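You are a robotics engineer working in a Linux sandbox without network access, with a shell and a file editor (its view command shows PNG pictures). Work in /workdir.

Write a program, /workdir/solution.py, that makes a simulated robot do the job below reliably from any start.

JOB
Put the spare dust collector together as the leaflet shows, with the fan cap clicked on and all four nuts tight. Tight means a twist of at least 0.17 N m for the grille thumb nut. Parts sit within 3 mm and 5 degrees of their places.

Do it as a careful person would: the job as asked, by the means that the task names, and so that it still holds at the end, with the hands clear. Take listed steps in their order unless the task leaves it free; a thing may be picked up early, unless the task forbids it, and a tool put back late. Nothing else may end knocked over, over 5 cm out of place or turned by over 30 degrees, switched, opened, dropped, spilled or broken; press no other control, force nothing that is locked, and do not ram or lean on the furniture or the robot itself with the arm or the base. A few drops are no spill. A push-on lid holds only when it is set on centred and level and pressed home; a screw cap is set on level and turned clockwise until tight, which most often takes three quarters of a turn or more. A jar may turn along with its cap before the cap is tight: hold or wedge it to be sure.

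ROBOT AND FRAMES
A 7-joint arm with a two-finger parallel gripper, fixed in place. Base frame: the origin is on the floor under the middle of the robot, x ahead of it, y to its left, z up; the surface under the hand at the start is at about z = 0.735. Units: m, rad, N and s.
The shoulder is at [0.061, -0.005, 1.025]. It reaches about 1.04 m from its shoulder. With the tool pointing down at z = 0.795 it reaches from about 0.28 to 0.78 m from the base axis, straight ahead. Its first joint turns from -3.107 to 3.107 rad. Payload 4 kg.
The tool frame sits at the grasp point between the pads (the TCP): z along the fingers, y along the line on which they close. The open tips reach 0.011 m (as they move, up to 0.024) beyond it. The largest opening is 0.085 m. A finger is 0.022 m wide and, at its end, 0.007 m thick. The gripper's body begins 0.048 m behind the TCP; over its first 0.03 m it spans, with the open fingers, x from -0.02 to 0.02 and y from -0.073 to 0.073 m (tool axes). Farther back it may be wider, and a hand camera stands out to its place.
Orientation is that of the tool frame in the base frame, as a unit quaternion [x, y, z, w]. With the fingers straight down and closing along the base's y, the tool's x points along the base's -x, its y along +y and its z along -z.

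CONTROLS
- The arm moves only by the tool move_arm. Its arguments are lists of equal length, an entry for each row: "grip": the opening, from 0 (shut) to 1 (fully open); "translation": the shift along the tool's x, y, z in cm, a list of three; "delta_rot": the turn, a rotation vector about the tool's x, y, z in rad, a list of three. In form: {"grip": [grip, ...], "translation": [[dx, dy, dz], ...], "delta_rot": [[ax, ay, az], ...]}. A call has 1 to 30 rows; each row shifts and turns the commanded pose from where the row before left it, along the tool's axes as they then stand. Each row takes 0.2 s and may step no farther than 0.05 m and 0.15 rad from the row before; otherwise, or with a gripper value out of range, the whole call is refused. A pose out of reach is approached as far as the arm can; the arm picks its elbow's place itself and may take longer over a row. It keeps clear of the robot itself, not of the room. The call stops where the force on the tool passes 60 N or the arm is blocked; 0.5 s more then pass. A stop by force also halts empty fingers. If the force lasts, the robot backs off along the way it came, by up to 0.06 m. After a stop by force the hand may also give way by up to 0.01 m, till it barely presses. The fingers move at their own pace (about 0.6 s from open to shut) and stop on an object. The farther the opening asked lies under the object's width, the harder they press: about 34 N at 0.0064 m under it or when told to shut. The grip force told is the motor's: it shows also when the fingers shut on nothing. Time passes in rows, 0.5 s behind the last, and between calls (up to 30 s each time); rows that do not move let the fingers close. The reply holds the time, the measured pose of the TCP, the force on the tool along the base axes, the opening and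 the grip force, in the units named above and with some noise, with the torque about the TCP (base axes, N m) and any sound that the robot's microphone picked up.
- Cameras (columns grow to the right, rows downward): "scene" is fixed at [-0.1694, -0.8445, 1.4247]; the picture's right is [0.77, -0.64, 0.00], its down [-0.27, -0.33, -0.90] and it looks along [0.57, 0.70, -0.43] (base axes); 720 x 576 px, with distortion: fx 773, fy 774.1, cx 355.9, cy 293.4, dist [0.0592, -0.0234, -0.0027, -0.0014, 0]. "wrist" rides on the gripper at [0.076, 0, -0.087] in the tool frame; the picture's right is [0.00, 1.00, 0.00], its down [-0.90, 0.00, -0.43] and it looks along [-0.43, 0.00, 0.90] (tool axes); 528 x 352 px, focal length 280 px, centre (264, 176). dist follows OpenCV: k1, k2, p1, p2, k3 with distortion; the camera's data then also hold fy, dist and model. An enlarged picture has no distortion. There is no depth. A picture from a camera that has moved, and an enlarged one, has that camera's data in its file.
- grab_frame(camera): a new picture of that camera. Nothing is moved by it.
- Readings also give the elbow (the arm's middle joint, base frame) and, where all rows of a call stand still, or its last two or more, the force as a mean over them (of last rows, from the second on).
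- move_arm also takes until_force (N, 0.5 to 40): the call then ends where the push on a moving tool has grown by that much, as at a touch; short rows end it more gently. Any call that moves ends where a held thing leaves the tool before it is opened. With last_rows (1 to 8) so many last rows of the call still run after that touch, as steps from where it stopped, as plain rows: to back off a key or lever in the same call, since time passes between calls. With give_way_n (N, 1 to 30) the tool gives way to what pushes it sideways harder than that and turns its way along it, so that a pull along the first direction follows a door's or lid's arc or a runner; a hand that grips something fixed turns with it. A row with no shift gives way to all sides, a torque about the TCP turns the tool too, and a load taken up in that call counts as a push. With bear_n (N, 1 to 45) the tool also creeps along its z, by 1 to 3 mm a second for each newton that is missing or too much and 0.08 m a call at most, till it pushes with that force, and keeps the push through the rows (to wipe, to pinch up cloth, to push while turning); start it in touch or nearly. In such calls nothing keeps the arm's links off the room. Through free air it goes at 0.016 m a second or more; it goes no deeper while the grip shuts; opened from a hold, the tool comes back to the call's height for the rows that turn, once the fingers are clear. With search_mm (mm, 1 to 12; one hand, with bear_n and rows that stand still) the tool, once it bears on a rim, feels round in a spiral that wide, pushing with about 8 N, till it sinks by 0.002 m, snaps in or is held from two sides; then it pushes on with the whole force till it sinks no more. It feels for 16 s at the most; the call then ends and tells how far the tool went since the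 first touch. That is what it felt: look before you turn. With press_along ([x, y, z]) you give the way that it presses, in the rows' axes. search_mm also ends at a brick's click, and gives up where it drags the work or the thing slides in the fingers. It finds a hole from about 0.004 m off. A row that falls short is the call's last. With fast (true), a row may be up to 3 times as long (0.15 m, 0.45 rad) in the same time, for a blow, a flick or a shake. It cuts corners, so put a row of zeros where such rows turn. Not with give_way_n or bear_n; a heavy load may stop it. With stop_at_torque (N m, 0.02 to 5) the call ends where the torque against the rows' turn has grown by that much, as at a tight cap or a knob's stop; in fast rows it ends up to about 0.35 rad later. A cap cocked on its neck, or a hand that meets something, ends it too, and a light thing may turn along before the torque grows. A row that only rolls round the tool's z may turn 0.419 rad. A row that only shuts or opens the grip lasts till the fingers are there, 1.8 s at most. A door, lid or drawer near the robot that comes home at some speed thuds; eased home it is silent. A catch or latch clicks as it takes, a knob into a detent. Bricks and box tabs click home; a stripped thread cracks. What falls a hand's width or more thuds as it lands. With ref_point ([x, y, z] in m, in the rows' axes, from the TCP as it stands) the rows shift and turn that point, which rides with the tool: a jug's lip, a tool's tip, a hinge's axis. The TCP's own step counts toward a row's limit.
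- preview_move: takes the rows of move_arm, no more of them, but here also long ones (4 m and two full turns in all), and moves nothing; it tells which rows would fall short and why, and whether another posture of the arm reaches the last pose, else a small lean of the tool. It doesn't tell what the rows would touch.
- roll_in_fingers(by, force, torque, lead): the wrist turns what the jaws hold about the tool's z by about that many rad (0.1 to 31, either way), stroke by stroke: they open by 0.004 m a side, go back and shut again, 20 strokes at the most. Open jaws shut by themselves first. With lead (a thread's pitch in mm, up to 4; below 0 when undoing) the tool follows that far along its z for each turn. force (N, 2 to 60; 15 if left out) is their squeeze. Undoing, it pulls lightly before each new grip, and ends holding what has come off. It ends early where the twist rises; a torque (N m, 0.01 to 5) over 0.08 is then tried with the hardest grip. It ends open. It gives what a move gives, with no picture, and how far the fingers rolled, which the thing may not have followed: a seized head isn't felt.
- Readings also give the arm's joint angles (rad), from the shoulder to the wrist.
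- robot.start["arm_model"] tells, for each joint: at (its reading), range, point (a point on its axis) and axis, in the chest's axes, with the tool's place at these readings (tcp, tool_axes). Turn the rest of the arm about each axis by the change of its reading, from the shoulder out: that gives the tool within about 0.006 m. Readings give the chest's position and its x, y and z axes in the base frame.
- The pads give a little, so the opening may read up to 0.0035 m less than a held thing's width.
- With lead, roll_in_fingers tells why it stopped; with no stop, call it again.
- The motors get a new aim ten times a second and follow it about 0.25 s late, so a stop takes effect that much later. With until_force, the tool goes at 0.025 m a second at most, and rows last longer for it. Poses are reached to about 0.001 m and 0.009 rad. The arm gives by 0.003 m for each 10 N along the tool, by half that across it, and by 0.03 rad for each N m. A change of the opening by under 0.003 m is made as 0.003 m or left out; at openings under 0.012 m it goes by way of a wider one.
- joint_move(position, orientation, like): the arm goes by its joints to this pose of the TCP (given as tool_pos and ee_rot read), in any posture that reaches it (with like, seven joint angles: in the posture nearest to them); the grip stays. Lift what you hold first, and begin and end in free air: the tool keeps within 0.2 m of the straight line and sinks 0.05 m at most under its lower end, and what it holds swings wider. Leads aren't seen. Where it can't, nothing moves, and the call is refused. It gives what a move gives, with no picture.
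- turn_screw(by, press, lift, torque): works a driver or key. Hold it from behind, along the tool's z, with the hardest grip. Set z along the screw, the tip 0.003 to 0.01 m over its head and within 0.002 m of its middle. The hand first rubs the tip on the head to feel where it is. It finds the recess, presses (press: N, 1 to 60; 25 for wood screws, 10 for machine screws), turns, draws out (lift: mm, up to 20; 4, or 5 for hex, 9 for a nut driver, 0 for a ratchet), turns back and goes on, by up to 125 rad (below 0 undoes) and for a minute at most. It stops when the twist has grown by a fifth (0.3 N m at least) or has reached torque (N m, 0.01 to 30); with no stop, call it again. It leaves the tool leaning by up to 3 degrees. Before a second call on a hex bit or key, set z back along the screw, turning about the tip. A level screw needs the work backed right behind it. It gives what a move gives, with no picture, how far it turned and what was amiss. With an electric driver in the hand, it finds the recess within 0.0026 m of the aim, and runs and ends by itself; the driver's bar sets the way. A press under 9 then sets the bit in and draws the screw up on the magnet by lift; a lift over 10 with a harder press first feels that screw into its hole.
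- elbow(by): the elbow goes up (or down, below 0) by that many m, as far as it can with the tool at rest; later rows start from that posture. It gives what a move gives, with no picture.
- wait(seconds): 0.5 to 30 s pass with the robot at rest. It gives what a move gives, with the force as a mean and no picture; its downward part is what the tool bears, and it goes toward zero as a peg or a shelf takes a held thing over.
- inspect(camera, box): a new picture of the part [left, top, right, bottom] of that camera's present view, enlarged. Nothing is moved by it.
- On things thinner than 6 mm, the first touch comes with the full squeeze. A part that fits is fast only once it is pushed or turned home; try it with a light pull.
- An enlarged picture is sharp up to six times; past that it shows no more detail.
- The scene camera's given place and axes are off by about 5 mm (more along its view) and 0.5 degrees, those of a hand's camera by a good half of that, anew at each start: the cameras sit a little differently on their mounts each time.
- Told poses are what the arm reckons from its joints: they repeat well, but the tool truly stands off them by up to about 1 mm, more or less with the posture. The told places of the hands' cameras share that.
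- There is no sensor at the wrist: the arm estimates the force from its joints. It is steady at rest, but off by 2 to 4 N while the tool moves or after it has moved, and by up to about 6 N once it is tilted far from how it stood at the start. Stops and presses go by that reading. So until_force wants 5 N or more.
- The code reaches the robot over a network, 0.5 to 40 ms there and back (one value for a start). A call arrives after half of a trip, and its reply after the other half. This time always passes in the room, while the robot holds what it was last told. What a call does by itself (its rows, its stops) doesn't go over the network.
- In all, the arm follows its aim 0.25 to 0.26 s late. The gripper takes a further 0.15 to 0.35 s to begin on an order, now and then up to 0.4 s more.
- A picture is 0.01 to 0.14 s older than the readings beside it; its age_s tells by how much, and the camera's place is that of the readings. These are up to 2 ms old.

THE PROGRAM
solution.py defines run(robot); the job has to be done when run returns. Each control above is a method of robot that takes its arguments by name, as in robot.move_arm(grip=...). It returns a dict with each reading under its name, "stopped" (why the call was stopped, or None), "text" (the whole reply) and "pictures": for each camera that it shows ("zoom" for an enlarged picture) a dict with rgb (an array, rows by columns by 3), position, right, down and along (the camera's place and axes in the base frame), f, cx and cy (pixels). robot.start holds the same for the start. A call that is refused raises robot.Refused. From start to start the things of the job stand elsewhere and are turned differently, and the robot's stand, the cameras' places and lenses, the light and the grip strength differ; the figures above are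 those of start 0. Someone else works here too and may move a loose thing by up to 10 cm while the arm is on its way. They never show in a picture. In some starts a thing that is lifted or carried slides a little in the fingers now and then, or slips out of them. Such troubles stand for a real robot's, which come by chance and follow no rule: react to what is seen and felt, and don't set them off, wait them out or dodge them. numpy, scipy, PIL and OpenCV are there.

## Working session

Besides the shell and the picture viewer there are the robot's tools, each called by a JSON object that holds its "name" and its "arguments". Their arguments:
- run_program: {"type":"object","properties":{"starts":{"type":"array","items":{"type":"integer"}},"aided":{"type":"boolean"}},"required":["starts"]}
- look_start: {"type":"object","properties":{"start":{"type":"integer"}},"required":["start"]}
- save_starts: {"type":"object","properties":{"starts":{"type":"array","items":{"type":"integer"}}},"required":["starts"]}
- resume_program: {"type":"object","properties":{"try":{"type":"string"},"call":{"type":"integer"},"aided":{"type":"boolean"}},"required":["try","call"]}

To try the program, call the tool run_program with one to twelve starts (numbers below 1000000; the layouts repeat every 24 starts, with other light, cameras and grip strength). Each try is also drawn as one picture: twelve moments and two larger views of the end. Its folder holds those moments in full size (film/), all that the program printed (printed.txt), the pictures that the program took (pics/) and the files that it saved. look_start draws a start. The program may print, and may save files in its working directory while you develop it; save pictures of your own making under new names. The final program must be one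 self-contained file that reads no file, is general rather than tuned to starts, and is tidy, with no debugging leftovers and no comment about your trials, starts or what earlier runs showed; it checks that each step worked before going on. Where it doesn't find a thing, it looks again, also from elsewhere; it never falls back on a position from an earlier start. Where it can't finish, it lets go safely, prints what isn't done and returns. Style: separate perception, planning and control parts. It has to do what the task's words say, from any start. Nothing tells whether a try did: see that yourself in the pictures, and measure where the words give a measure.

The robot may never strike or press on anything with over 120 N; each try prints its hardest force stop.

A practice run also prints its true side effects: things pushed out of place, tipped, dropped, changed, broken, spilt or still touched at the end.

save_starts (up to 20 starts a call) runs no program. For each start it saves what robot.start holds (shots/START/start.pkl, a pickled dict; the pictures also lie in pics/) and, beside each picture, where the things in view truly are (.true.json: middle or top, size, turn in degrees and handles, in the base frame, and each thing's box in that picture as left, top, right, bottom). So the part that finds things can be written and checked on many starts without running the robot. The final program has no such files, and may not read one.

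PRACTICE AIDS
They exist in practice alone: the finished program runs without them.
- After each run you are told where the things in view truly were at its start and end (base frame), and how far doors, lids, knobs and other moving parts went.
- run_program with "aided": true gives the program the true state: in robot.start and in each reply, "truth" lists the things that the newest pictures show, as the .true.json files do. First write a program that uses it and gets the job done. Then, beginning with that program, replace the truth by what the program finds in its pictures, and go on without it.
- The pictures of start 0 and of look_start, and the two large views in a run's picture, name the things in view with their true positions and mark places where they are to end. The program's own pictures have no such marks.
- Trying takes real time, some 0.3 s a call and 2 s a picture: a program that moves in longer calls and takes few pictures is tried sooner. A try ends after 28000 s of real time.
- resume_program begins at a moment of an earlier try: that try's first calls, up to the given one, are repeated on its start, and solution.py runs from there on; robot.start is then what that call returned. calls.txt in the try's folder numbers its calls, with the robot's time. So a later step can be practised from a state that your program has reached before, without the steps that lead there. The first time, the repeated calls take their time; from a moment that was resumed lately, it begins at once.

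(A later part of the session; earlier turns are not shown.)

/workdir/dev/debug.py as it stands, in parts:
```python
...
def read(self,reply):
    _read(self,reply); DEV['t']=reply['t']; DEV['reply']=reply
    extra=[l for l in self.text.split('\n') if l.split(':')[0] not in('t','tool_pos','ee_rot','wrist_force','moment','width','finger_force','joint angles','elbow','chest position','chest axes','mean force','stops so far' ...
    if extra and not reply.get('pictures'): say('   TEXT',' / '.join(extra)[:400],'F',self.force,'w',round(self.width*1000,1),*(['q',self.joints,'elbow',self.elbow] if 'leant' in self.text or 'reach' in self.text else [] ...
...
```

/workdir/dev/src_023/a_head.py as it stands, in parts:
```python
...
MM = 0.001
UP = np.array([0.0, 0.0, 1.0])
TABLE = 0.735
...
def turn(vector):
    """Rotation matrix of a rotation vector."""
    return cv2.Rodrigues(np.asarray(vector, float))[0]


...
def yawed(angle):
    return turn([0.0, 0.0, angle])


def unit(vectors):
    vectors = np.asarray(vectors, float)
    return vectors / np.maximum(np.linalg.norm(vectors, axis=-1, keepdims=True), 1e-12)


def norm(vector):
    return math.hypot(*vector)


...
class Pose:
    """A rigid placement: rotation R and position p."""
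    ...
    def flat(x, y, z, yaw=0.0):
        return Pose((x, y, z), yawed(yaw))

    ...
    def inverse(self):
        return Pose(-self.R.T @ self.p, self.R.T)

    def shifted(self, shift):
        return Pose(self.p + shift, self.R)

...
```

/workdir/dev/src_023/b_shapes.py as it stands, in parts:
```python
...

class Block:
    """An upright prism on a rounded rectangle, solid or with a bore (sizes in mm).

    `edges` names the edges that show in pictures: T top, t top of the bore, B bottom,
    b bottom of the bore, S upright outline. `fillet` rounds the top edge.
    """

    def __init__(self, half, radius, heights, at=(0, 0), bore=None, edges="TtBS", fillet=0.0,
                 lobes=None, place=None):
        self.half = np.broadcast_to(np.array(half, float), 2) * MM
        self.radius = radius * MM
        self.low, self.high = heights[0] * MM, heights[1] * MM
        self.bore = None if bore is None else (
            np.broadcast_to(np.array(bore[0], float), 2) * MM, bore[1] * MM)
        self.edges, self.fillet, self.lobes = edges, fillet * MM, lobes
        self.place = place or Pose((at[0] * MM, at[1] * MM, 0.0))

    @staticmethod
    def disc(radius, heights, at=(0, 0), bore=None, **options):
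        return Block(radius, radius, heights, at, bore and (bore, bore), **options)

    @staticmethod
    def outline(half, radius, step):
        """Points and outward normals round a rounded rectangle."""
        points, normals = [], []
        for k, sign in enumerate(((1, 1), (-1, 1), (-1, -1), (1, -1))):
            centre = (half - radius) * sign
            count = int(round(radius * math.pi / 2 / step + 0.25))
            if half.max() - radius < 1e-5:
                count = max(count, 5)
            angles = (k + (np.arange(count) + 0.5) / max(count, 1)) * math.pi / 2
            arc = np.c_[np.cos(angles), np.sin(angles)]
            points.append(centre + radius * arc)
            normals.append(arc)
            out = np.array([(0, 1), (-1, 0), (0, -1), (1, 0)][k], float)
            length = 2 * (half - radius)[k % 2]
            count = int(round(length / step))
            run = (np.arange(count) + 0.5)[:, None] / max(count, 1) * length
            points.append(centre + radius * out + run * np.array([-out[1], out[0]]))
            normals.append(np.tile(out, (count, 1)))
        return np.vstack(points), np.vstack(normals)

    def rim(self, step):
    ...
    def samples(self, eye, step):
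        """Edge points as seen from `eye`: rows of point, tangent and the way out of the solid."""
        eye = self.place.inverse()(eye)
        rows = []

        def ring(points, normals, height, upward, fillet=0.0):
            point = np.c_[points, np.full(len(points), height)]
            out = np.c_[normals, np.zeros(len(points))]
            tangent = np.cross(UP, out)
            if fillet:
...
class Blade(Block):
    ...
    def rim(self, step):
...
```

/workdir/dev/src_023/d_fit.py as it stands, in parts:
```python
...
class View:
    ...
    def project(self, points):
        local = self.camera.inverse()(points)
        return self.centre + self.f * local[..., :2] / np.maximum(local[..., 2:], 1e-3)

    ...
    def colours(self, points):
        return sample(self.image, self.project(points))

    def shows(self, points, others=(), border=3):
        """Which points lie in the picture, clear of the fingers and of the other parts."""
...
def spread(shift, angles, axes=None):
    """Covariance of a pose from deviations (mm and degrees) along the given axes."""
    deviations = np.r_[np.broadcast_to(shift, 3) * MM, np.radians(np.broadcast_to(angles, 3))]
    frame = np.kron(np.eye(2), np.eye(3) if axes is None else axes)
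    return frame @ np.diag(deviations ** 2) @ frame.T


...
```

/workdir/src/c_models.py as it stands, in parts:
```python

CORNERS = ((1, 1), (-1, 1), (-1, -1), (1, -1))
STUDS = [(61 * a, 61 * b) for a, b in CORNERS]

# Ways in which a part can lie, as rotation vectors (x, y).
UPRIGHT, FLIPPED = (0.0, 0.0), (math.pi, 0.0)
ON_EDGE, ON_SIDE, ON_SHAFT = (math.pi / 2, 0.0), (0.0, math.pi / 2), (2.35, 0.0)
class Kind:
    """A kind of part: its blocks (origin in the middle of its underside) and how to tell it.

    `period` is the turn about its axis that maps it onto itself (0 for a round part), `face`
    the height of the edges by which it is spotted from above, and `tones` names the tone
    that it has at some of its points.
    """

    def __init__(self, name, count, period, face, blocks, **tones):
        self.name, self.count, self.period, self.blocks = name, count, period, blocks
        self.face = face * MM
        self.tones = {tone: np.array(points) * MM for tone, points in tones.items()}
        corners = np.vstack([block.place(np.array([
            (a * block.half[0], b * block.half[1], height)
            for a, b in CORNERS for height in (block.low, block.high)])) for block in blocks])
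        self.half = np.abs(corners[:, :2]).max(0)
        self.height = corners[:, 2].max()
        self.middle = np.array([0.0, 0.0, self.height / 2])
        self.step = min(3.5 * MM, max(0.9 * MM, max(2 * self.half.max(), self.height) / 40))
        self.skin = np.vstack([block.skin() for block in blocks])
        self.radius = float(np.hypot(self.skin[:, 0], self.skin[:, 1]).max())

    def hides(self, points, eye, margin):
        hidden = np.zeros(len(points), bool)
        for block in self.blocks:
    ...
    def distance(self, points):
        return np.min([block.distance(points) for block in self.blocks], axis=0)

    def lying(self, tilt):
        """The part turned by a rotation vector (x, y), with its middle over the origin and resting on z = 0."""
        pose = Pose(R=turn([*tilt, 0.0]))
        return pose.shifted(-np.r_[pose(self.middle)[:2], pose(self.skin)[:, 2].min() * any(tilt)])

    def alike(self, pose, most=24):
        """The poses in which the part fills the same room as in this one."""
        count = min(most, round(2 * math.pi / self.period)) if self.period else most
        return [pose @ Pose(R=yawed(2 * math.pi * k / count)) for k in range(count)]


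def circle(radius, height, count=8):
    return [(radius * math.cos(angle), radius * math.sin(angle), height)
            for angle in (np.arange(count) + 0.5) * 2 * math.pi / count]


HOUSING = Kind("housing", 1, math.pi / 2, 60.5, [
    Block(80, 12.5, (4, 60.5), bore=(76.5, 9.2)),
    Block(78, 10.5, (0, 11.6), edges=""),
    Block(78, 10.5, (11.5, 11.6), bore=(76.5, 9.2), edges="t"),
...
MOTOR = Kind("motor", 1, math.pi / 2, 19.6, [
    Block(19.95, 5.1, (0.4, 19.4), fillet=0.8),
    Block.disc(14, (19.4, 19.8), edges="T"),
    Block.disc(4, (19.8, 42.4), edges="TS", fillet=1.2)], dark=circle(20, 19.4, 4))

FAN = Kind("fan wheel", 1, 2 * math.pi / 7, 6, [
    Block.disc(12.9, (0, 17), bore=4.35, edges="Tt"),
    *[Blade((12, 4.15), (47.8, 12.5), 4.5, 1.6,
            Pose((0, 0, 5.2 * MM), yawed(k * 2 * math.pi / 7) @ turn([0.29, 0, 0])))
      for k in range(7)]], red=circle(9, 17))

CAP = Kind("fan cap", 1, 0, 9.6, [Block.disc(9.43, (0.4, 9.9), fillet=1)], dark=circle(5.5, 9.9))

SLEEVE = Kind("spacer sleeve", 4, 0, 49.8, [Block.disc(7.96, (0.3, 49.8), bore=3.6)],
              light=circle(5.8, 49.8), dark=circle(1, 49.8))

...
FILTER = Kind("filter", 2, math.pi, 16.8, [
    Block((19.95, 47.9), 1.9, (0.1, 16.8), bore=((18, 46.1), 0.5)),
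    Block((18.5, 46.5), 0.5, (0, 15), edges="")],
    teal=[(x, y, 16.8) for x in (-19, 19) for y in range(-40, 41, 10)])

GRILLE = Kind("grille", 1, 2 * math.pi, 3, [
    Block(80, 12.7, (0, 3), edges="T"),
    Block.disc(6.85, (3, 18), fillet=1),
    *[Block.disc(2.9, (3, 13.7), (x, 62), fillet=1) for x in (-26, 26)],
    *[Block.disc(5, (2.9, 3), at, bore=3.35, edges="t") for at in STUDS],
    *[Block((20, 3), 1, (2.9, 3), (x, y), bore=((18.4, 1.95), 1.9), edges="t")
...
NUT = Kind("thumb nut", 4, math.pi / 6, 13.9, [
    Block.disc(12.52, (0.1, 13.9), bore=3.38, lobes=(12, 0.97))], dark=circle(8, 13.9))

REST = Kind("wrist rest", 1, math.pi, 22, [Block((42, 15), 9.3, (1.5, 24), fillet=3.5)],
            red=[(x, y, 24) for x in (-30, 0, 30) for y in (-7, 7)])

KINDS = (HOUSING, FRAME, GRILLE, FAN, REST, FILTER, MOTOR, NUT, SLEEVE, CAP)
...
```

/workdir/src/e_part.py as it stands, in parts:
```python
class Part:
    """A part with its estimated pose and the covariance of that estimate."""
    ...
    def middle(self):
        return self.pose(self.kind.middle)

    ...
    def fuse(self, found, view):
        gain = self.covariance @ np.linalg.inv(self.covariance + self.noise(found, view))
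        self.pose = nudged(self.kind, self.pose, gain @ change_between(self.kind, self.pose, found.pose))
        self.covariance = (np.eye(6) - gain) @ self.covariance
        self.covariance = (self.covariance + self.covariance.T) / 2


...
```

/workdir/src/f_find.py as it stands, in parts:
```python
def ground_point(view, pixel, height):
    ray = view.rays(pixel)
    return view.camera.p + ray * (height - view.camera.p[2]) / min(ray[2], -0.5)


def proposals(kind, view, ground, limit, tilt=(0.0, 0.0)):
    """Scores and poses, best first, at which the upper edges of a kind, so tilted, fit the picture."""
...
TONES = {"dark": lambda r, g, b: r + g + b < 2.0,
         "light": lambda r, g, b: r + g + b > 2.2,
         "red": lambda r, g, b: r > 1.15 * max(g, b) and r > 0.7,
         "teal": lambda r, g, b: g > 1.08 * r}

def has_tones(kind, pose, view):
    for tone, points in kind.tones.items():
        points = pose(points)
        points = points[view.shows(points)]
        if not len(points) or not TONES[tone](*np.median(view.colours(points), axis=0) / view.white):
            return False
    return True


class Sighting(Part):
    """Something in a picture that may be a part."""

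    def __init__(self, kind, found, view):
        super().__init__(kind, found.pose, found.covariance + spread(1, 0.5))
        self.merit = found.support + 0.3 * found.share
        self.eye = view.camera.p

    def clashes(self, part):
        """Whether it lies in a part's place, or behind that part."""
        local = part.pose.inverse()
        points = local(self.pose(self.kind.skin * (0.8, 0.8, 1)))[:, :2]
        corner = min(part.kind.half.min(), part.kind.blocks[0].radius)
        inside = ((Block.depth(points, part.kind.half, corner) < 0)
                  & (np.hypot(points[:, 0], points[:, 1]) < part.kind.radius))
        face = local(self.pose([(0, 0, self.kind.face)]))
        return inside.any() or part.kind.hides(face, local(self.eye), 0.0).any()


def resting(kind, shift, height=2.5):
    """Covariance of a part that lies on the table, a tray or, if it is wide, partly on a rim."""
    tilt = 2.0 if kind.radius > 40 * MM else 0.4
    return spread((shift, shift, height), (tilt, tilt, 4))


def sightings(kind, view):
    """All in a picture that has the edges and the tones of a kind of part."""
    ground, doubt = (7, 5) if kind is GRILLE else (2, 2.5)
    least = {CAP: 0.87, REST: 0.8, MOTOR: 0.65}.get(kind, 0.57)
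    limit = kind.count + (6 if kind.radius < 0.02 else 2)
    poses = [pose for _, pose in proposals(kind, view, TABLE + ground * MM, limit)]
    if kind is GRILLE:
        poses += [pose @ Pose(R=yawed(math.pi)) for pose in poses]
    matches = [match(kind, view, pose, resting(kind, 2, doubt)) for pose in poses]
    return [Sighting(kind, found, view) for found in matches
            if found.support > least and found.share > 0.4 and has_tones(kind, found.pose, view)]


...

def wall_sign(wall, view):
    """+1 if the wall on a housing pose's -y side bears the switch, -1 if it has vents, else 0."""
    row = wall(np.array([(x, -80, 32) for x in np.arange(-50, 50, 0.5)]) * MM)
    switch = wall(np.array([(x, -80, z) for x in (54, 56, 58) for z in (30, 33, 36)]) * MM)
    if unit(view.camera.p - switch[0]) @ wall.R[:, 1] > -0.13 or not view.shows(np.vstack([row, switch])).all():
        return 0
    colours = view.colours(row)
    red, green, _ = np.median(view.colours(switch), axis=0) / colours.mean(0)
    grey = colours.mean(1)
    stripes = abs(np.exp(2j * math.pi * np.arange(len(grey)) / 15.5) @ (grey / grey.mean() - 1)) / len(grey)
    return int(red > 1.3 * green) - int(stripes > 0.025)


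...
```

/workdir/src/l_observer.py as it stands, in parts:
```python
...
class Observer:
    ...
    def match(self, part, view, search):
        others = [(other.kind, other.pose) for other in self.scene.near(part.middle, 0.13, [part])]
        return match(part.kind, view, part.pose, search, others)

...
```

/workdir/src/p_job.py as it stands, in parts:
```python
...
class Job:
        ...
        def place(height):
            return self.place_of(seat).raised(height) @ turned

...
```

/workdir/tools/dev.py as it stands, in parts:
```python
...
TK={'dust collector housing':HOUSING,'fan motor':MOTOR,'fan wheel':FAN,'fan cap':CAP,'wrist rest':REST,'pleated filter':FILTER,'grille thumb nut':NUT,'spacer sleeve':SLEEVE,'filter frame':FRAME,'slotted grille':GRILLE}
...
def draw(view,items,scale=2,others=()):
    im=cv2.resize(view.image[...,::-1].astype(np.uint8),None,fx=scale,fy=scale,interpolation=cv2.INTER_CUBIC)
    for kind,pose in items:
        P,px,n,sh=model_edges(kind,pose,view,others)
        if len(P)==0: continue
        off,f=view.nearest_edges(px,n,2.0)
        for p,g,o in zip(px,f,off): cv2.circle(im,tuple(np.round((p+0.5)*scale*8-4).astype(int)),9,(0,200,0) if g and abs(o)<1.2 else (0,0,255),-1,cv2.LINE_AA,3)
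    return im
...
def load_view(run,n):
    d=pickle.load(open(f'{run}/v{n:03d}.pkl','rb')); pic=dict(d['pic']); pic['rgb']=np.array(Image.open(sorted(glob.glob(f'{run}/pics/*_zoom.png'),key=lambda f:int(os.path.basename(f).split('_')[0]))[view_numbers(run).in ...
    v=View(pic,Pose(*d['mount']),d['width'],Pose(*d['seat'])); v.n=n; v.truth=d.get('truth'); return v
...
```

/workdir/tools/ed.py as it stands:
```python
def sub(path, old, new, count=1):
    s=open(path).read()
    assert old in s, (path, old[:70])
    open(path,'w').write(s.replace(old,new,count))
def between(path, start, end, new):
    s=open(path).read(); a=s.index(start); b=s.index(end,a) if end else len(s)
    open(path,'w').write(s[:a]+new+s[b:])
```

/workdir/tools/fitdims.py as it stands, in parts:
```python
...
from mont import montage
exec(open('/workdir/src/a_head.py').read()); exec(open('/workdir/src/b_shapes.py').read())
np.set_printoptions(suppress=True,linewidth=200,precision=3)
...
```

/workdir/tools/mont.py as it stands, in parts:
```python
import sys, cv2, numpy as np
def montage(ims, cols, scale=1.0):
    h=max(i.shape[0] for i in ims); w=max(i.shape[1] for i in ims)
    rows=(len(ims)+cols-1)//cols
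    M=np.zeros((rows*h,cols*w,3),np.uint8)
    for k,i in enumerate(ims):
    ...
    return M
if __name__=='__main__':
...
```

```bash
cd /workdir; cp -r src dev/src_024; python3 - <<'E'
exec(open('tools/ed.py').read())
b='src/b_shapes.py'
sub(b,'''    `edges` names the edges that show in pictures: T top, t top of the bore, B bottom,
    b bottom of the bore, S upright outline. `fillet` rounds the top edge.
    """

    def __init__(self, half, radius, heights, at=(0, 0), bore=None, edges="TtBS", fillet=0.0,
                 lobes=None, place=None):''','''    `edges` names the edges that show in pictures: T top, t top of the bore, B bottom, U bottom
    from below only, b bottom of the bore, S upright outline. `fillet` rounds the top edge and
    `foot` the bottom edge.
    """

    def __init__(self, half, radius, heights, at=(0, 0), bore=None, edges="TtBbS", fillet=0.0,
                 foot=0.0, lobes=None, place=None):''')
sub(b,"self.edges, self.fillet, self.lobes = edges, fillet * MM, lobes","self.edges, self.fillet, self.foot, self.lobes = edges, fillet * MM, foot * MM, lobes")
between(b,'''        """Edge points as seen from `eye`''','''    @staticmethod
    def depth(''','''        """Edge points as seen from `eye`: rows of point and tangent."""
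        eye = self.place.inverse()(eye)
        rows = []

        def ring(points, normals, height, face=UP, fillet=0.0):
            point = np.c_[points, np.full(len(points), height)]
            out = np.c_[normals, np.zeros(len(points))]
            tangent = np.cross(UP, out)
            point -= fillet * (out + face)
            side = unit(np.cross(tangent, point - eye))
            side *= np.sign((side * (out + face)).sum(1))[:, None]
            outline = (side @ face > -0.05) & ((side * out).sum(1) > -0.05)
            rows.append(np.hstack([point + fillet * side, tangent])[outline | (fillet == 0)])

        below = eye[2] < self.low
        if "T" in self.edges:
            ring(*self.rim(step), self.high, UP, self.fillet)
        if "B" in self.edges or ("U" in self.edges and below):
            ring(*self.rim(step), self.low, -UP, self.foot)
        if self.bore is not None and ("b" if below else "t") in self.edges:
            ring(*self.outline(*self.bore, step), self.low if below else self.high)
        if "S" in self.edges:
            low, top = self.low + self.foot, self.high - self.fillet
            count = max(2, int(round((top - low) / step)))
            heights = low + (np.arange(count) + 0.5) / count * (top - low)
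            radius = self.radius - (0 if self.lobes is None else 0.15 * self.lobes[1] * MM)
            for sign in CORNERS:
                centre = (self.half - self.radius) * sign
                away = eye[:2] - centre
                if norm(away) < max(radius * 1.05, 0.12 * abs(eye[2] - top)):
                    continue
                for side in (-1, 1):
                    angle = math.atan2(away[1], away[0]) + side * math.acos(radius / norm(away))
                    out = np.array([math.cos(angle), math.sin(angle)])
                    if (out * sign).min() >= 0:
                        line = np.tile(np.r_[centre + radius * out, 0, UP], (count, 1))
                        line[:, 2] = heights
                        rows.append(line)
        rows = np.vstack(rows) if rows else np.zeros((0, 6))
        return np.hstack([self.place(rows[:, :3]), rows[:, 3:] @ self.place.R.T])

''')
sub(b,"for k, sign in enumerate(((1, 1), (-1, 1), (-1, -1), (1, -1))):","for k, sign in enumerate(CORNERS):")
sub(b,'''class Block:''','''CORNERS = ((1, 1), (-1, 1), (-1, -1), (1, -1))


class Block:''')
c='src/c_models.py'
sub(c,"CORNERS = ((1, 1), (-1, 1), (-1, -1), (1, -1))\n","")
sub(c,'''    the height of the edges by which it is spotted from above, and `tones` names the tone
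    that it has at some of its points.
    """

    def __init__(self, name, count, period, face, blocks, **tones):
        self.name, self.count, self.period, self.blocks = name, count, period, blocks
''','''    the height of the edges by which it is spotted from above, and `tones` names the tone
    that it has at some points of its top. `falls` lists the other ways in which it can lie
    and `body` is the tone that it shows then.
    """

    def __init__(self, name, count, period, face, blocks, falls=(), body=None, **tones):
        self.name, self.count, self.period, self.blocks = name, count, period, blocks
        self.tilts, self.body = (UPRIGHT, *falls), body
''')
sub(c,"Block(19.95, 5.1, (0.4, 19.4), fillet=0.8),","Block(19.95, 5.1, (0, 19.4), fillet=0.8, foot=0.8),")
sub(c,'''fillet=1.2)], dark=circle(20, 19.4, 4))''','''fillet=1.2)],
    (ON_EDGE, ON_SHAFT), "dark", dark=circle(20, 19.4, 4))''')
sub(c,'bore=4.35, edges="Tt"),','bore=4.35, edges="TtUb"),')
sub(c,"for k in range(7)]], red=circle(9, 17))",'for k in range(7)]], (FLIPPED,), "red", red=circle(9, 17))')
sub(c,'''CAP = Kind("fan cap", 1, 0, 9.6, [Block.disc(9.43, (0.4, 9.9), fillet=1)], dark=circle(5.5, 9.9))''','''CAP = Kind("fan cap", 1, 0, 9.6, [
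    Block.disc(9.43, (0, 9.9), fillet=1, foot=1), Block.disc(5.5, (0, 0.1), bore=4.3, edges="b")],
    (FLIPPED, ON_EDGE), "dark", dark=circle(5.5, 9.9))''')
sub(c,'''bore=3.6)],
              light''','''bore=3.6)], (ON_EDGE,),
              light''')
sub(c,'''edges="")],
    teal=''','''edges="")], (FLIPPED, ON_SIDE, ON_EDGE), "teal",
    teal=''')
sub(c,"lobes=(12, 0.97))], dark=circle(8, 13.9))",'lobes=(12, 0.97))], (ON_EDGE,), "dark", dark=circle(8, 13.9))')
sub(c,'''[Block((42, 15), 9.3, (1.5, 24), fillet=3.5)],
            red=''','''[
    Block((42, 15), 9.3, (0, 24), fillet=3.5, foot=3.5),
    *[Block.disc(5, (0, 0.1), (x, 0), bore=3.5, edges="b") for x in (-26, 26)]],
    (FLIPPED, ON_EDGE, ON_SIDE), "red", red=''')
E
cat tools/t_loc0.py; cat tools/t_det.py
cat > tools/t_closefit.py <<'E'
exec(open('/workdir/tools/dev.py').read())
cases=[(97,77,CAP),(102,229,CAP),(110,176,CAP),(105,141,CAP),(110,102,FILTER),(106,129,FILTER),(106,99,MOTOR),(104,105,MOTOR),(106,73,SLEEVE),(101,143,SLEEVE),(104,193,SLEEVE),(106,186,NUT),(97,203,REST),(101,226,REST),(110,148,REST),(105,97,REST)]
ims=[]
for r,n,kind in cases:
    v=load_view(f'runs/024_start{r}',n); res=[]
    t=min([t for t in v.truth if TK.get(t['name']) is kind],key=lambda t:norm(v.project(np.array(t['centre']))-v.size/2))
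    for tilt in kind.tilts:
        L=kind.lying(tilt); best=None
        for yaw in np.arange(0,math.tau,0.26) if any(tilt) or kind.period else [0]:
            P=Pose(R=yawed(yaw))@L; P=P.shifted(np.array(t['centre'])-P(kind.middle))
            m=match(kind,v,P,spread(1.5,(1,1,8)))
            if best is None or m.support>best.support: best=m
        res.append(best)
    print(r,n,kind.name,t['tilt'],[round(m.support,2) for m in res])
    k=int(np.argmin([abs(math.degrees(kind.lying(x).tilt)-t['tilt'])-10*m.support for x,m in zip(kind.tilts,res)]))
    ims.append(cv2.resize(draw(v,[(kind,res[k].pose)],1),(396,264),interpolation=cv2.INTER_AREA))
cv2.imwrite('view/a.png',montage(ims,4))
E
time python3 tools/t_closefit.py
```

```text
exec(open('/workdir/tools/dev.py').read())
# quick timing/sanity test of locate on a single view
v=load_view('runs/018_start13',69)
H=Pose.flat(0.6464,0.1282,TABLE,math.radians(-1))
t=time.time(); p=locate(MOTOR,[v],[(HOUSING,H)]); print(time.time()-t, p and (p.middle*1000,math.degrees(p.pose.tilt),math.degrees(p.pose.yaw)))
exec(open('/workdir/tools/dev.py').read())
import re
stats={}
for run in sys.argv[1:]:
    n0=int(re.search(r'#(\d+) .*SURVEY',open(run+'/log.txt').read()).group(1))
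    N=[n for n in view_numbers(run) if n>n0]; T={}; seen=[]; sc=Scene(); t0=time.time()
    _has=has_tones if 'H0' not in globals() else H0; H0=_has
    def has_tones(kind,pose,view):
        val=[]
        for tone,points in kind.tones.items():
            P=pose(points); P=P[view.shows(P)]
            val.append(np.median(view.colours(P),axis=0)/view.white if len(P) else np.full(3,np.nan))
        ok=_has(kind,pose,view); rec.append((kind,pose,val,ok)); return ok
    rec=[]
    for n in N:
        v=load_view(run,n); sc.ground.add(v)
        for t in v.truth:
            if t['name'] in TK: T[(t['name'],tuple(t['centre']))]=t
        seen+=[o for k in KINDS for o in sightings(k,v)]
    T=list(T.values())
    def err(kind,pose): 
        d=[norm((tpose(t).p-pose.p)[:2])+(0.05*abs(wrap(pose.yaw-tpose(t).yaw)) if kind is GRILLE else 0) for t in T if TK[t['name']] is kind]; return min(d+[9])
    for kind,pose,val,ok in rec:
        if val: stats.setdefault((kind.name,err(kind,pose)<0.006),[]).append(np.concatenate(val))
    ch=sc.pick_out(seen)
    print(run,len(N),'views %.0fs'%(time.time()-t0),'missing',[k.name for k in sc.missing(ch)],' '.join(f'{o.kind.name[-4:]}:{o.merit:.2f}/{err(o.kind,o.pose)*1000:.0f}' for o in ch))
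    print('   false:',sorted([f'{o.kind.name[-4:]}:{o.merit:.2f}' for o in seen if err(o.kind,o.pose)>0.008 and not any(o.clashes(c) for c in ch)],reverse=True)[:8])
    pickle.dump(dict(ground=sc.ground.map,parts=[(p.kind.name,p.pose.p,p.pose.R) for p in ch]),open(run+'/scene.pkl','wb'))
for (k,true),v in sorted(stats.items()):
    v=np.array(v); f=np.concatenate([np.c_[v[:,i:i+3].sum(1),v[:,i]/v[:,i+1]] for i in range(0,v.shape[1],3)],1)
    print(k,true,len(v),'sum,r/g pct0/5/95/100',' | '.join(str(np.nanpercentile(c,[0,5,95,100])) for c in f.T))
97 77 fan cap 90 [0.23, 0.24, 0.88]
102 229 fan cap 180 [0.9, 0.79, 0.47]
110 176 fan cap 180 [0.96, 0.88, 0.59]
105 141 fan cap 0 [0.91, 0.7, 0.48]
110 102 filter 90 [0.28, 0.28, 0.79, 0.7]
106 129 filter 0 [0.94, 0.94, 0.44, 0.56]
106 99 motor 90 [0.21, 0.91, 0.31]
104 105 motor 90 [0.33, 0.89, 0.44]
106 73 spacer sleeve 90 [0.11, 0.89]
101 143 spacer sleeve 90 [0.06, 0.94]
104 193 spacer sleeve 90 [0.07, 0.83]
106 186 thumb nut 90 [0.33, 0.9]
97 203 wrist rest 180 [0.94, 0.85, 0.53, 0.41]
101 226 wrist rest 90 [0.62, 0.59, 1.0, 0.58]
110 148 wrist rest 180 [0.99, 0.82, 0.86, 0.21]
105 97 wrist rest 0 [0.99, 0.78, 0.56, 0.5]
real	0m28.232s
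user	0m55.479s
sys	0m0.211s
```

View /workdir/view/a.png

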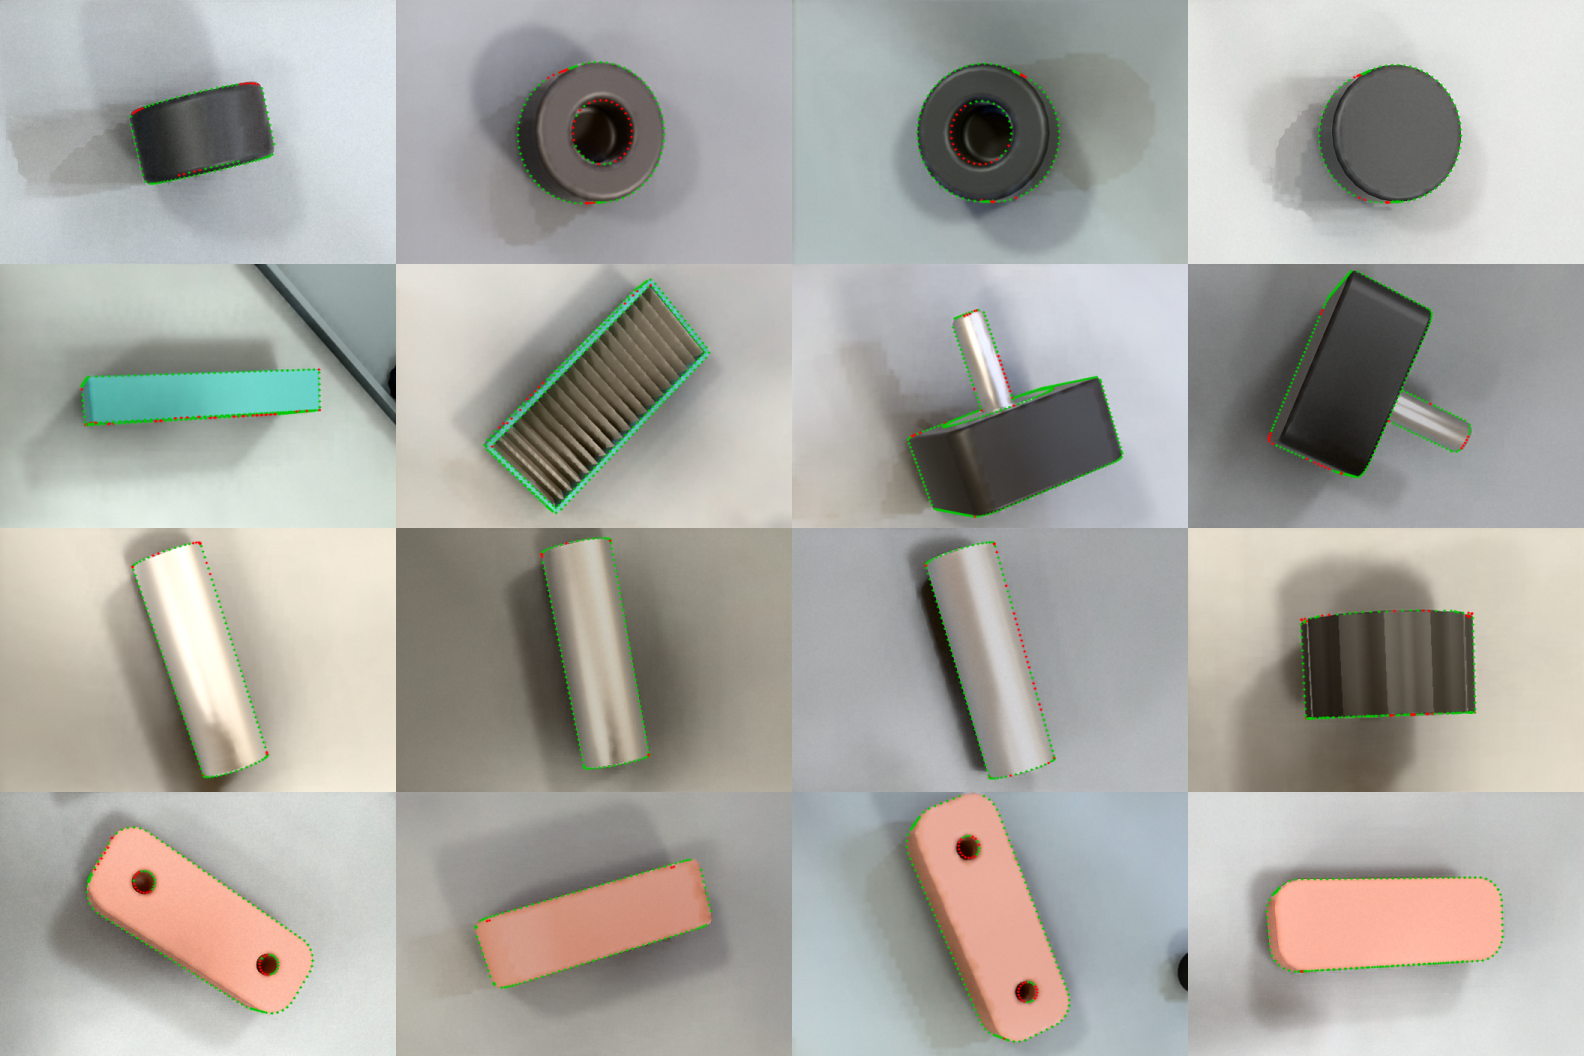

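```bash
cd /workdir; python3 - <<'E'
exec(open('tools/ed.py').read())
c='src/c_models.py'
sub(c,'''    that it has at some points of its top. `falls` lists the other ways in which it can lie
    and `body` is the tone that it shows then.
    """

    def __init__(self, name, count, period, face, blocks, falls=(), body=None, **tones):
        self.name, self.count, self.period, self.blocks = name, count, period, blocks
        self.tilts, self.body = (UPRIGHT, *falls), body
''','''    that it has at some points of its top. `falls` lists the other ways in which it can lie,
    `body` is the tone that it shows then and `holes` are the places of holes in its underside.
    """

    def __init__(self, name, count, period, face, blocks, falls=(), body=None, holes=(), **tones):
        self.name, self.count, self.period, self.blocks = name, count, period, blocks
        self.tilts, self.body, self.holes = (UPRIGHT, *falls), body, holes
''')
sub(c,'''[
    Block.disc(9.43, (0, 9.9), fillet=1, foot=1), Block.disc(5.5, (0, 0.1), bore=4.3, edges="b")],
    (FLIPPED, ON_EDGE), "dark", dark=''','''[Block.disc(9.43, (0, 9.9), fillet=1, foot=1)],
           (FLIPPED, ON_EDGE), "dark", [(0, 0)], dark=''')
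sub(c,'''[
    Block((42, 15), 9.3, (0, 24), fillet=3.5, foot=3.5),
    *[Block.disc(5, (0, 0.1), (x, 0), bore=3.5, edges="b") for x in (-26, 26)]],
    (FLIPPED, ON_EDGE, ON_SIDE), "red", red=''','''[Block((42, 15), 9.3, (0, 24), fillet=3.5, foot=3.5)],
            (FLIPPED, ON_EDGE, ON_SIDE), "red", [(-26, 0), (26, 0)],
            red=''')
sub(c,'''        return [pose @ Pose(R=yawed(2 * math.pi * k / count)) for k in range(count)]
''','''        return [pose @ Pose(R=yawed(2 * math.pi * k / count)) for k in range(count)]

    def upturned(self, pose):
        """The pose with top and underside swapped that has most nearly the same outline."""
        return pose @ Pose((0, 0, self.blocks[0].high if self is not FAN else 10.4 * MM), turn([*FLIPPED, 0]))

    def steady(self, pose):
        """The pose, told as its like that is nearest to a way of lying, and that way."""
        return min(((like, self.lying(tilt)) for like in self.alike(pose) for tilt in self.tilts),
                   key=lambda pair: round((pair[0] @ pair[1].inverse()).tilt, 6))
''')
sub(c,'''        self.radius = float(np.hypot(self.skin[:, 0], self.skin[:, 1]).max())
''','''        self.radius = float(np.hypot(self.skin[:, 0], self.skin[:, 1]).max())
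        centre = np.array([0.0, 0.0, blocks[0].high / 2])
        self.core = centre + 0.7 * (blocks[0].skin() - centre)
''')
f='src/f_find.py'
between(f,'def has_tones(','class Sighting(','''def has_tones(kind, pose, view):
    on_side = abs(pose.R[2, 2]) < 0.85
    for tone, points in ({kind.body: kind.core} if on_side else kind.tones).items():
        points = pose(points)
        points = points[view.shows(points)]
        if not len(points) or tone and not TONES[tone](*np.median(view.colours(points), axis=0) / view.white):
            return False
    return True


def way_up(kind, pose, view, others):
    """Over 0 if holes, or the lack of them, show that the pose has top and underside right; else under 0."""
    eye, votes = pose.inverse()(view.camera.p), []
    height, sign = (0.0, 1) if eye[2] < 0 else (kind.height / MM, -1)
    for hole in kind.holes:
        inside, around = (pose((np.array(circle(radius, height, 12)) + (*hole, 0)) * MM) for radius in (2.2, 6.5))
        if abs(unit(eye)[2]) > 0.25 and view.shows(np.vstack([inside, around]), others).all():
            shade = np.percentile(view.colours(inside).mean(1), 30) / np.median(view.colours(around).mean(1))
            votes.append(sign * np.clip((0.82 - shade) / 0.18, -1, 1) * abs(unit(eye)[2]))
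    return np.mean(votes) if votes else 0.0


''')
between(f,'def sightings(','def wall_sign(','''def sightings(kind, view, tilt=UPRIGHT):
    """All in a picture that has the edges and the tones of a kind of part, so tilted."""
    ground, doubt = (7, 5) if kind is GRILLE else (2, 2.5)
    least = {CAP: 0.87, REST: 0.8, MOTOR: 0.65}.get(kind, 0.57) if tilt == UPRIGHT else 0.72
    limit = kind.count + (6 if kind.radius < 0.02 else 2)
    poses = [pose for _, pose in proposals(kind, view, TABLE + ground * MM, limit, tilt)]
    if kind is GRILLE:
        poses += [pose @ Pose(R=yawed(math.pi)) for pose in poses]
    matches = [match(kind, view, pose, resting(kind, 2, doubt)) for pose in poses]
    return [Sighting(kind, found, view) for found in matches
            if found.support > least and found.share > 0.4 and has_tones(kind, found.pose, view)]


def tilts_of(kind):
    """The tilts at which a part that has fallen is looked for: lying flat, or leaning on something."""
    if kind.radius > 0.06:
        return [UPRIGHT] + [(x * 0.16, y * 0.16) for x, y in ((1, 0), (-1, 0), (0, 1), (0, -1))]
    steps = (0.3, 0.6) if kind.radius > 0.04 else (0.35, 0.75, 1.15)
    axes = ((1, 0), (0, 1)) if kind.period == math.pi else ((1, 0),)
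    return [tilt for tilt in kind.tilts if tilt != FLIPPED] + [(x * step, y * step) for x, y in axes for step in steps]


def settled(part, others):
    """Whether a part rests on the table or on the others, without reaching into them."""
    skin = part.pose(part.kind.skin)
    gaps = np.min([skin[:, 2] - TABLE - 2 * MM] + [kind.distance(pose.inverse()(skin)) for kind, pose in others], 0)
    touches = [part.kind.distance((part.pose.inverse() @ pose)(kind.skin)).min() for kind, pose in others]
    return min([gaps.min(), *touches]) < 5 * MM and (gaps < -3.5 * MM).mean() < 0.05


def agreed(kind, pose, covariance, views, others):
    """A part laid on several views in turn, with the share of its edges that they show as its merit."""
    part = Part(kind, pose, covariance)
    for view in views:
        found = match(kind, view, part.pose, part.covariance + spread(0.5, 0.5), others)
        if found.support > 0.4:
            part.fuse(found, view)
        elif view is views[0]:
            return 0.0, part
    checks = [match(kind, view, part.pose, spread(0.4, 0.5), others) for view in views]
    return sum(found.support * found.share for found in checks) / (0.1 + sum(found.share for found in checks)), part


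def likeliest(kind, poses, views, others):
    """The part that the views agree on near one of the poses: either way up, and flat rather than leaning."""
    choices = []
    for pose in poses + [kind.upturned(pose) for pose in poses if FLIPPED in kind.tilts]:
        merit, part = agreed(kind, pose, spread((2, 2, 4), (6, 6, 5)), views, others)
        choices.append((merit, part))
        like, lying = kind.steady(part.pose)
        off = like @ lying.inverse()
        if off.tilt < 0.45:
            level = Pose.flat(*part.middle[:2], TABLE + 2 * MM, off.yaw) @ lying
            merit, part = agreed(kind, level, spread((1.5, 1.5, 2.5), (0.4, 0.4, 4)), views, others)
            choices.append((merit + 0.04, part))
    choices = [(merit + 0.1 * sum(way_up(kind, part.pose, view, others) for view in views) - 0.002 * part.pose.tilt, part)
               for merit, part in choices if merit > (0.68 if len(kind.tilts) > 1 else 0.58) and settled(part, others)]
    if not choices:
        return None
    part = max(choices, key=lambda choice: choice[0])[1]
    part.pose = kind.steady(part.pose)[0]
    return part


def locate(kind, views, others):
    """The part that several views agree on, wherever and however it lies among the others, or None."""
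    top = max([TABLE + 3 * MM] + [pose((0, 0, other.height))[2] for other, pose in others])
    guesses = [guess for ground in np.arange(TABLE + 2 * MM, top, 14 * MM) for tilt in tilts_of(kind)
               for guess in proposals(kind, views[0], ground, 3 + kind.count, tilt)]
    tried, choices = [], []
    for _, pose in sorted(guesses, key=lambda guess: -guess[0]):
        local = pose.inverse()
        if (len(tried) < 60 and not any(norm((local @ other).p) < 5 * MM and (local @ other).tilt < 0.2 for other in tried)
                and views[0].shows(pose(kind.skin), others).mean() > 0.3 and has_tones(kind, pose, views[0])):
            tried.append(pose)
            choices.append(agreed(kind, pose, spread((2, 2, 7), (7, 7, 5)), views, others))
    choices.sort(key=lambda choice: -choice[0])
    return likeliest(kind, [part.pose for merit, part in choices[:4] if merit > 0.5], views, others)


''')
E
cat > tools/t_loc.py <<'E'
exec(open('/workdir/tools/dev.py').read())
cv2.setNumThreads(1)
KN={k.name:k for k in KINDS}
_ag=agreed; REC={}
def agreed(*a):
    r=_ag(*a); REC[id(r[1])]=r[0]; KEEP.append(r[1]); return r
KEEP=[]
def case(f):
    run=os.path.dirname(f); d=pickle.load(open(f,'rb')); kind=KN[d['kind']]
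    views=[load_view(run,n) for n in d['views']]; others=[(KN[k],Pose(p,R)) for k,p,R in d['others']]
    t0=time.time(); p=locate(kind,views,others)
    c=[t for t in d['truth'] if TK.get(t['name']) is kind and all(norm(np.array(t['centre'])-o(k.middle))>0.012 for k,o in others)]
    ref=p.middle if p else ground_point(views[0],views[0].size/2,TABLE)
    t=min(c,key=lambda t:norm(np.array(t['centre'])-ref)) if c else None
    s=f'{run[-3:]} {d["views"][0]} {kind.name[-6:]} {time.time()-t0:.0f}s '
    if t: s+=f'true tilt {t["tilt"]} d {np.round((np.array(t["centre"])-ref)*1000).astype(int)} '
    if p: s+=f'tilt {math.degrees(p.pose.tilt):.0f} merit {REC[id(p)]:.2f} up {sum(way_up(kind,p.pose,v,others) for v in views):.1f}'
    else: s+='NONE'
    if not p or not t or abs(math.degrees(p.pose.tilt)-t['tilt'])>5 or norm(np.array(t['centre'])-ref)>0.004: s+=' <<<'
    return s
if __name__=='__main__':
    from multiprocessing import Pool
    fs=[f for a in sys.argv[1:] for f in (sorted(glob.glob(a+'/loc*.pkl')) if os.path.isdir(a) else [a])]
    with Pool(2) as P:
        for s in P.imap(case,fs): print(s,flush=True)
E
export OMP_NUM_THREADS=1 OPENBLAS_NUM_THREADS=1; time python3 tools/t_loc.py runs/024_start{106,97,101,102,104,105,110}
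```

```text
106 67 sleeve 3s true tilt 90 d [0 1 1] tilt 90 merit 0.69 up 0.0
106 93 motor 2s true tilt 90 d [-1  0  1] tilt 90 merit 0.83 up 0.0
106 123 filter 3s true tilt 0 d [-1  1  1] tilt 0 merit 0.91 up 0.0
106 153  wheel 3s true tilt 0 d [-2  2  0] tilt 0 merit 0.83 up 0.0
106 180 mb nut 3s true tilt 90 d [0 0 2] tilt 90 merit 0.76 up 0.0
106 199 t rest 3s true tilt 0 d [ 0 -1 -1] tilt 0 merit 0.95 up 2.9
106 211 an cap 4s true tilt 0 d [-1  0  0] tilt 0 merit 0.89 up 2.8
t97 71 an cap 5s true tilt 90 d [0 0 1] tilt 90 merit 0.96 up 0.4
t97 100 sleeve 3s true tilt 90 d [0 1 0] tilt 90 merit 0.72 up 0.0
t97 127  wheel 7s true tilt 0 d [-1 -1 -1] tilt 0 merit 0.85 up 0.0
t97 155 motor 4s true tilt 90 d [0 0 0] tilt 90 merit 0.81 up 0.0
t97 197 t rest 6s true tilt 180 d [0 1 0] tilt 180 merit 0.94 up 2.9
t97 209 mb nut 7s true tilt 0 d [-12  83   2] tilt 0 merit 0.85 up 0.0 <<<
t97 234 filter 6s true tilt 0 d [0 1 0] tilt 0 merit 0.91 up 0.0
101 54 an cap 5s true tilt 0 d [0 0 0] tilt 0 merit 0.95 up 2.8
101 81  wheel 6s true tilt 0 d [0 1 0] tilt 0 merit 0.86 up 0.0
101 109 filter 5s true tilt 0 d [-1  0 -1] tilt 0 merit 0.92 up 0.0
101 137 sleeve 2s true tilt 90 d [-1  0  1] tilt 90 merit 0.72 up 0.0
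101 179 motor 2s true tilt 90 d [0 0 0] tilt 90 merit 0.86 up 0.0
101 220 t rest 3s true tilt 90 d [ 0  1 -1] tilt 90 merit 0.97 up 0.3
102 117 motor 2s true tilt 0 d [-1 61 22] NONE <<<
102 142 sleeve 3s true tilt 90 d [ -7 -17   8] NONE <<<
102 154 mb nut 3s true tilt 0 d [0 0 0] tilt 0 merit 0.81 up 0.0
102 194 t rest 3s true tilt 0 d [-1  0 -2] tilt 0 merit 0.92 up 2.9
102 223 an cap 6s true tilt 180 d [ 0  1 -1] tilt 180 merit 0.81 up 2.9
102 253  wheel 3s true tilt 0 d [0 2 0] tilt 0 merit 0.81 up 0.0
102 279 filter 6s true tilt 0 d [ 0  0 -2] tilt 0 merit 0.84 up 0.0
104 68 t rest 3s true tilt 180 d [0 0 0] tilt 180 merit 0.92 up 2.9
104 99 motor 2s true tilt 90 d [ 0  0 -1] tilt 90 merit 0.86 up 0.0
104 128  wheel 4s true tilt 0 d [-1  1 -1] tilt 0 merit 0.84 up 0.0
104 162 an cap 4s true tilt 0 d [ 0  1 -1] tilt 0 merit 0.96 up 2.9
104 187 sleeve 2s true tilt 90 d [0 0 0] tilt 90 merit 0.75 up 0.0
104 202 filter 5s true tilt 0 d [-1  1  0] tilt 0 merit 0.93 up 0.0
105 91 t rest 3s true tilt 0 d [0 0 0] tilt 0 merit 0.93 up 2.9
105 106 filter 3s true tilt 0 d [0 0 0] tilt 0 merit 0.95 up 0.0
105 135 an cap 2s true tilt 0 d [0 0 0] tilt 0 merit 0.94 up 2.8
105 163 motor 5s true tilt 90 d [0 1 0] tilt 90 merit 0.84 up 0.0
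105 212 sleeve 4s true tilt 90 d [1 1 0] tilt 90 merit 0.76 up 0.0
105 242  wheel 3s true tilt 0 d [-1  0  0] tilt 0 merit 0.83 up 0.0
110 68 sleeve 3s true tilt 90 d [1 0 0] tilt 90 merit 0.77 up 0.0
110 96 filter 1s true tilt 90 d [1 0 0] tilt 90 merit 0.87 up 0.0
110 142 t rest 6s true tilt 180 d [ 1  0 -1] tilt 180 merit 0.95 up 2.9
110 170 an cap 9s true tilt 180 d [ 0  0 -1] tilt 180 merit 0.97 up 2.9
110 219 motor 3s true tilt 90 d [0 0 1] tilt 90 merit 0.82 up 0.0
110 248  wheel 6s true tilt 0 d [-1 -1 -1] tilt 0 merit 0.85 up 0.0
real	1m34.989s
user	3m1.850s
sys	0m0.693s
```

```bash
cd /workdir; cat > tools/t_ov.py <<'E'
exec(open('/workdir/tools/dev.py').read())
KN={k.name:k for k in KINDS}; ims=[]
for f in sys.argv[1:]:
    run=os.path.dirname(f); d=pickle.load(open(f,'rb')); kind=KN[d['kind']]
    views=[load_view(run,n) for n in d['views']]; others=[(KN[k],Pose(p,R)) for k,p,R in d['others']]
    got=[]; _l=likeliest if 'L0' not in globals() else L0; L0=_l
    def likeliest(kind,poses,views,others): got.extend(poses); return L0(kind,poses,views,others)
    p=locate(kind,views,others); pose=p.pose if p else (got[0] if got else None)
    for v in views:
        if pose is None: ims.append(draw(v,[],1)); continue
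        m=match(kind,v,pose,spread(0.4,0.5),others); im=draw(v,[(kind,m.pose)],3,others); c=(v.project(pose(kind.middle))*3).astype(int)
        im=cv2.getRectSubPix(im,(528,352),(float(c[0]),float(c[1]))); cv2.putText(im,f'{v.n} {m.support:.2f} floor {v.floor:.1f}',(4,14),0,0.5,(255,0,255),1,cv2.LINE_AA); ims.append(im)
cv2.imwrite('view/a.png',montage(ims,3))
E
python3 tools/t_ov.py runs/024_start102/loc142.pkl runs/024_start106/loc067.pkl runs/024_start102/loc117.pkl
```

```text
(no output)
```

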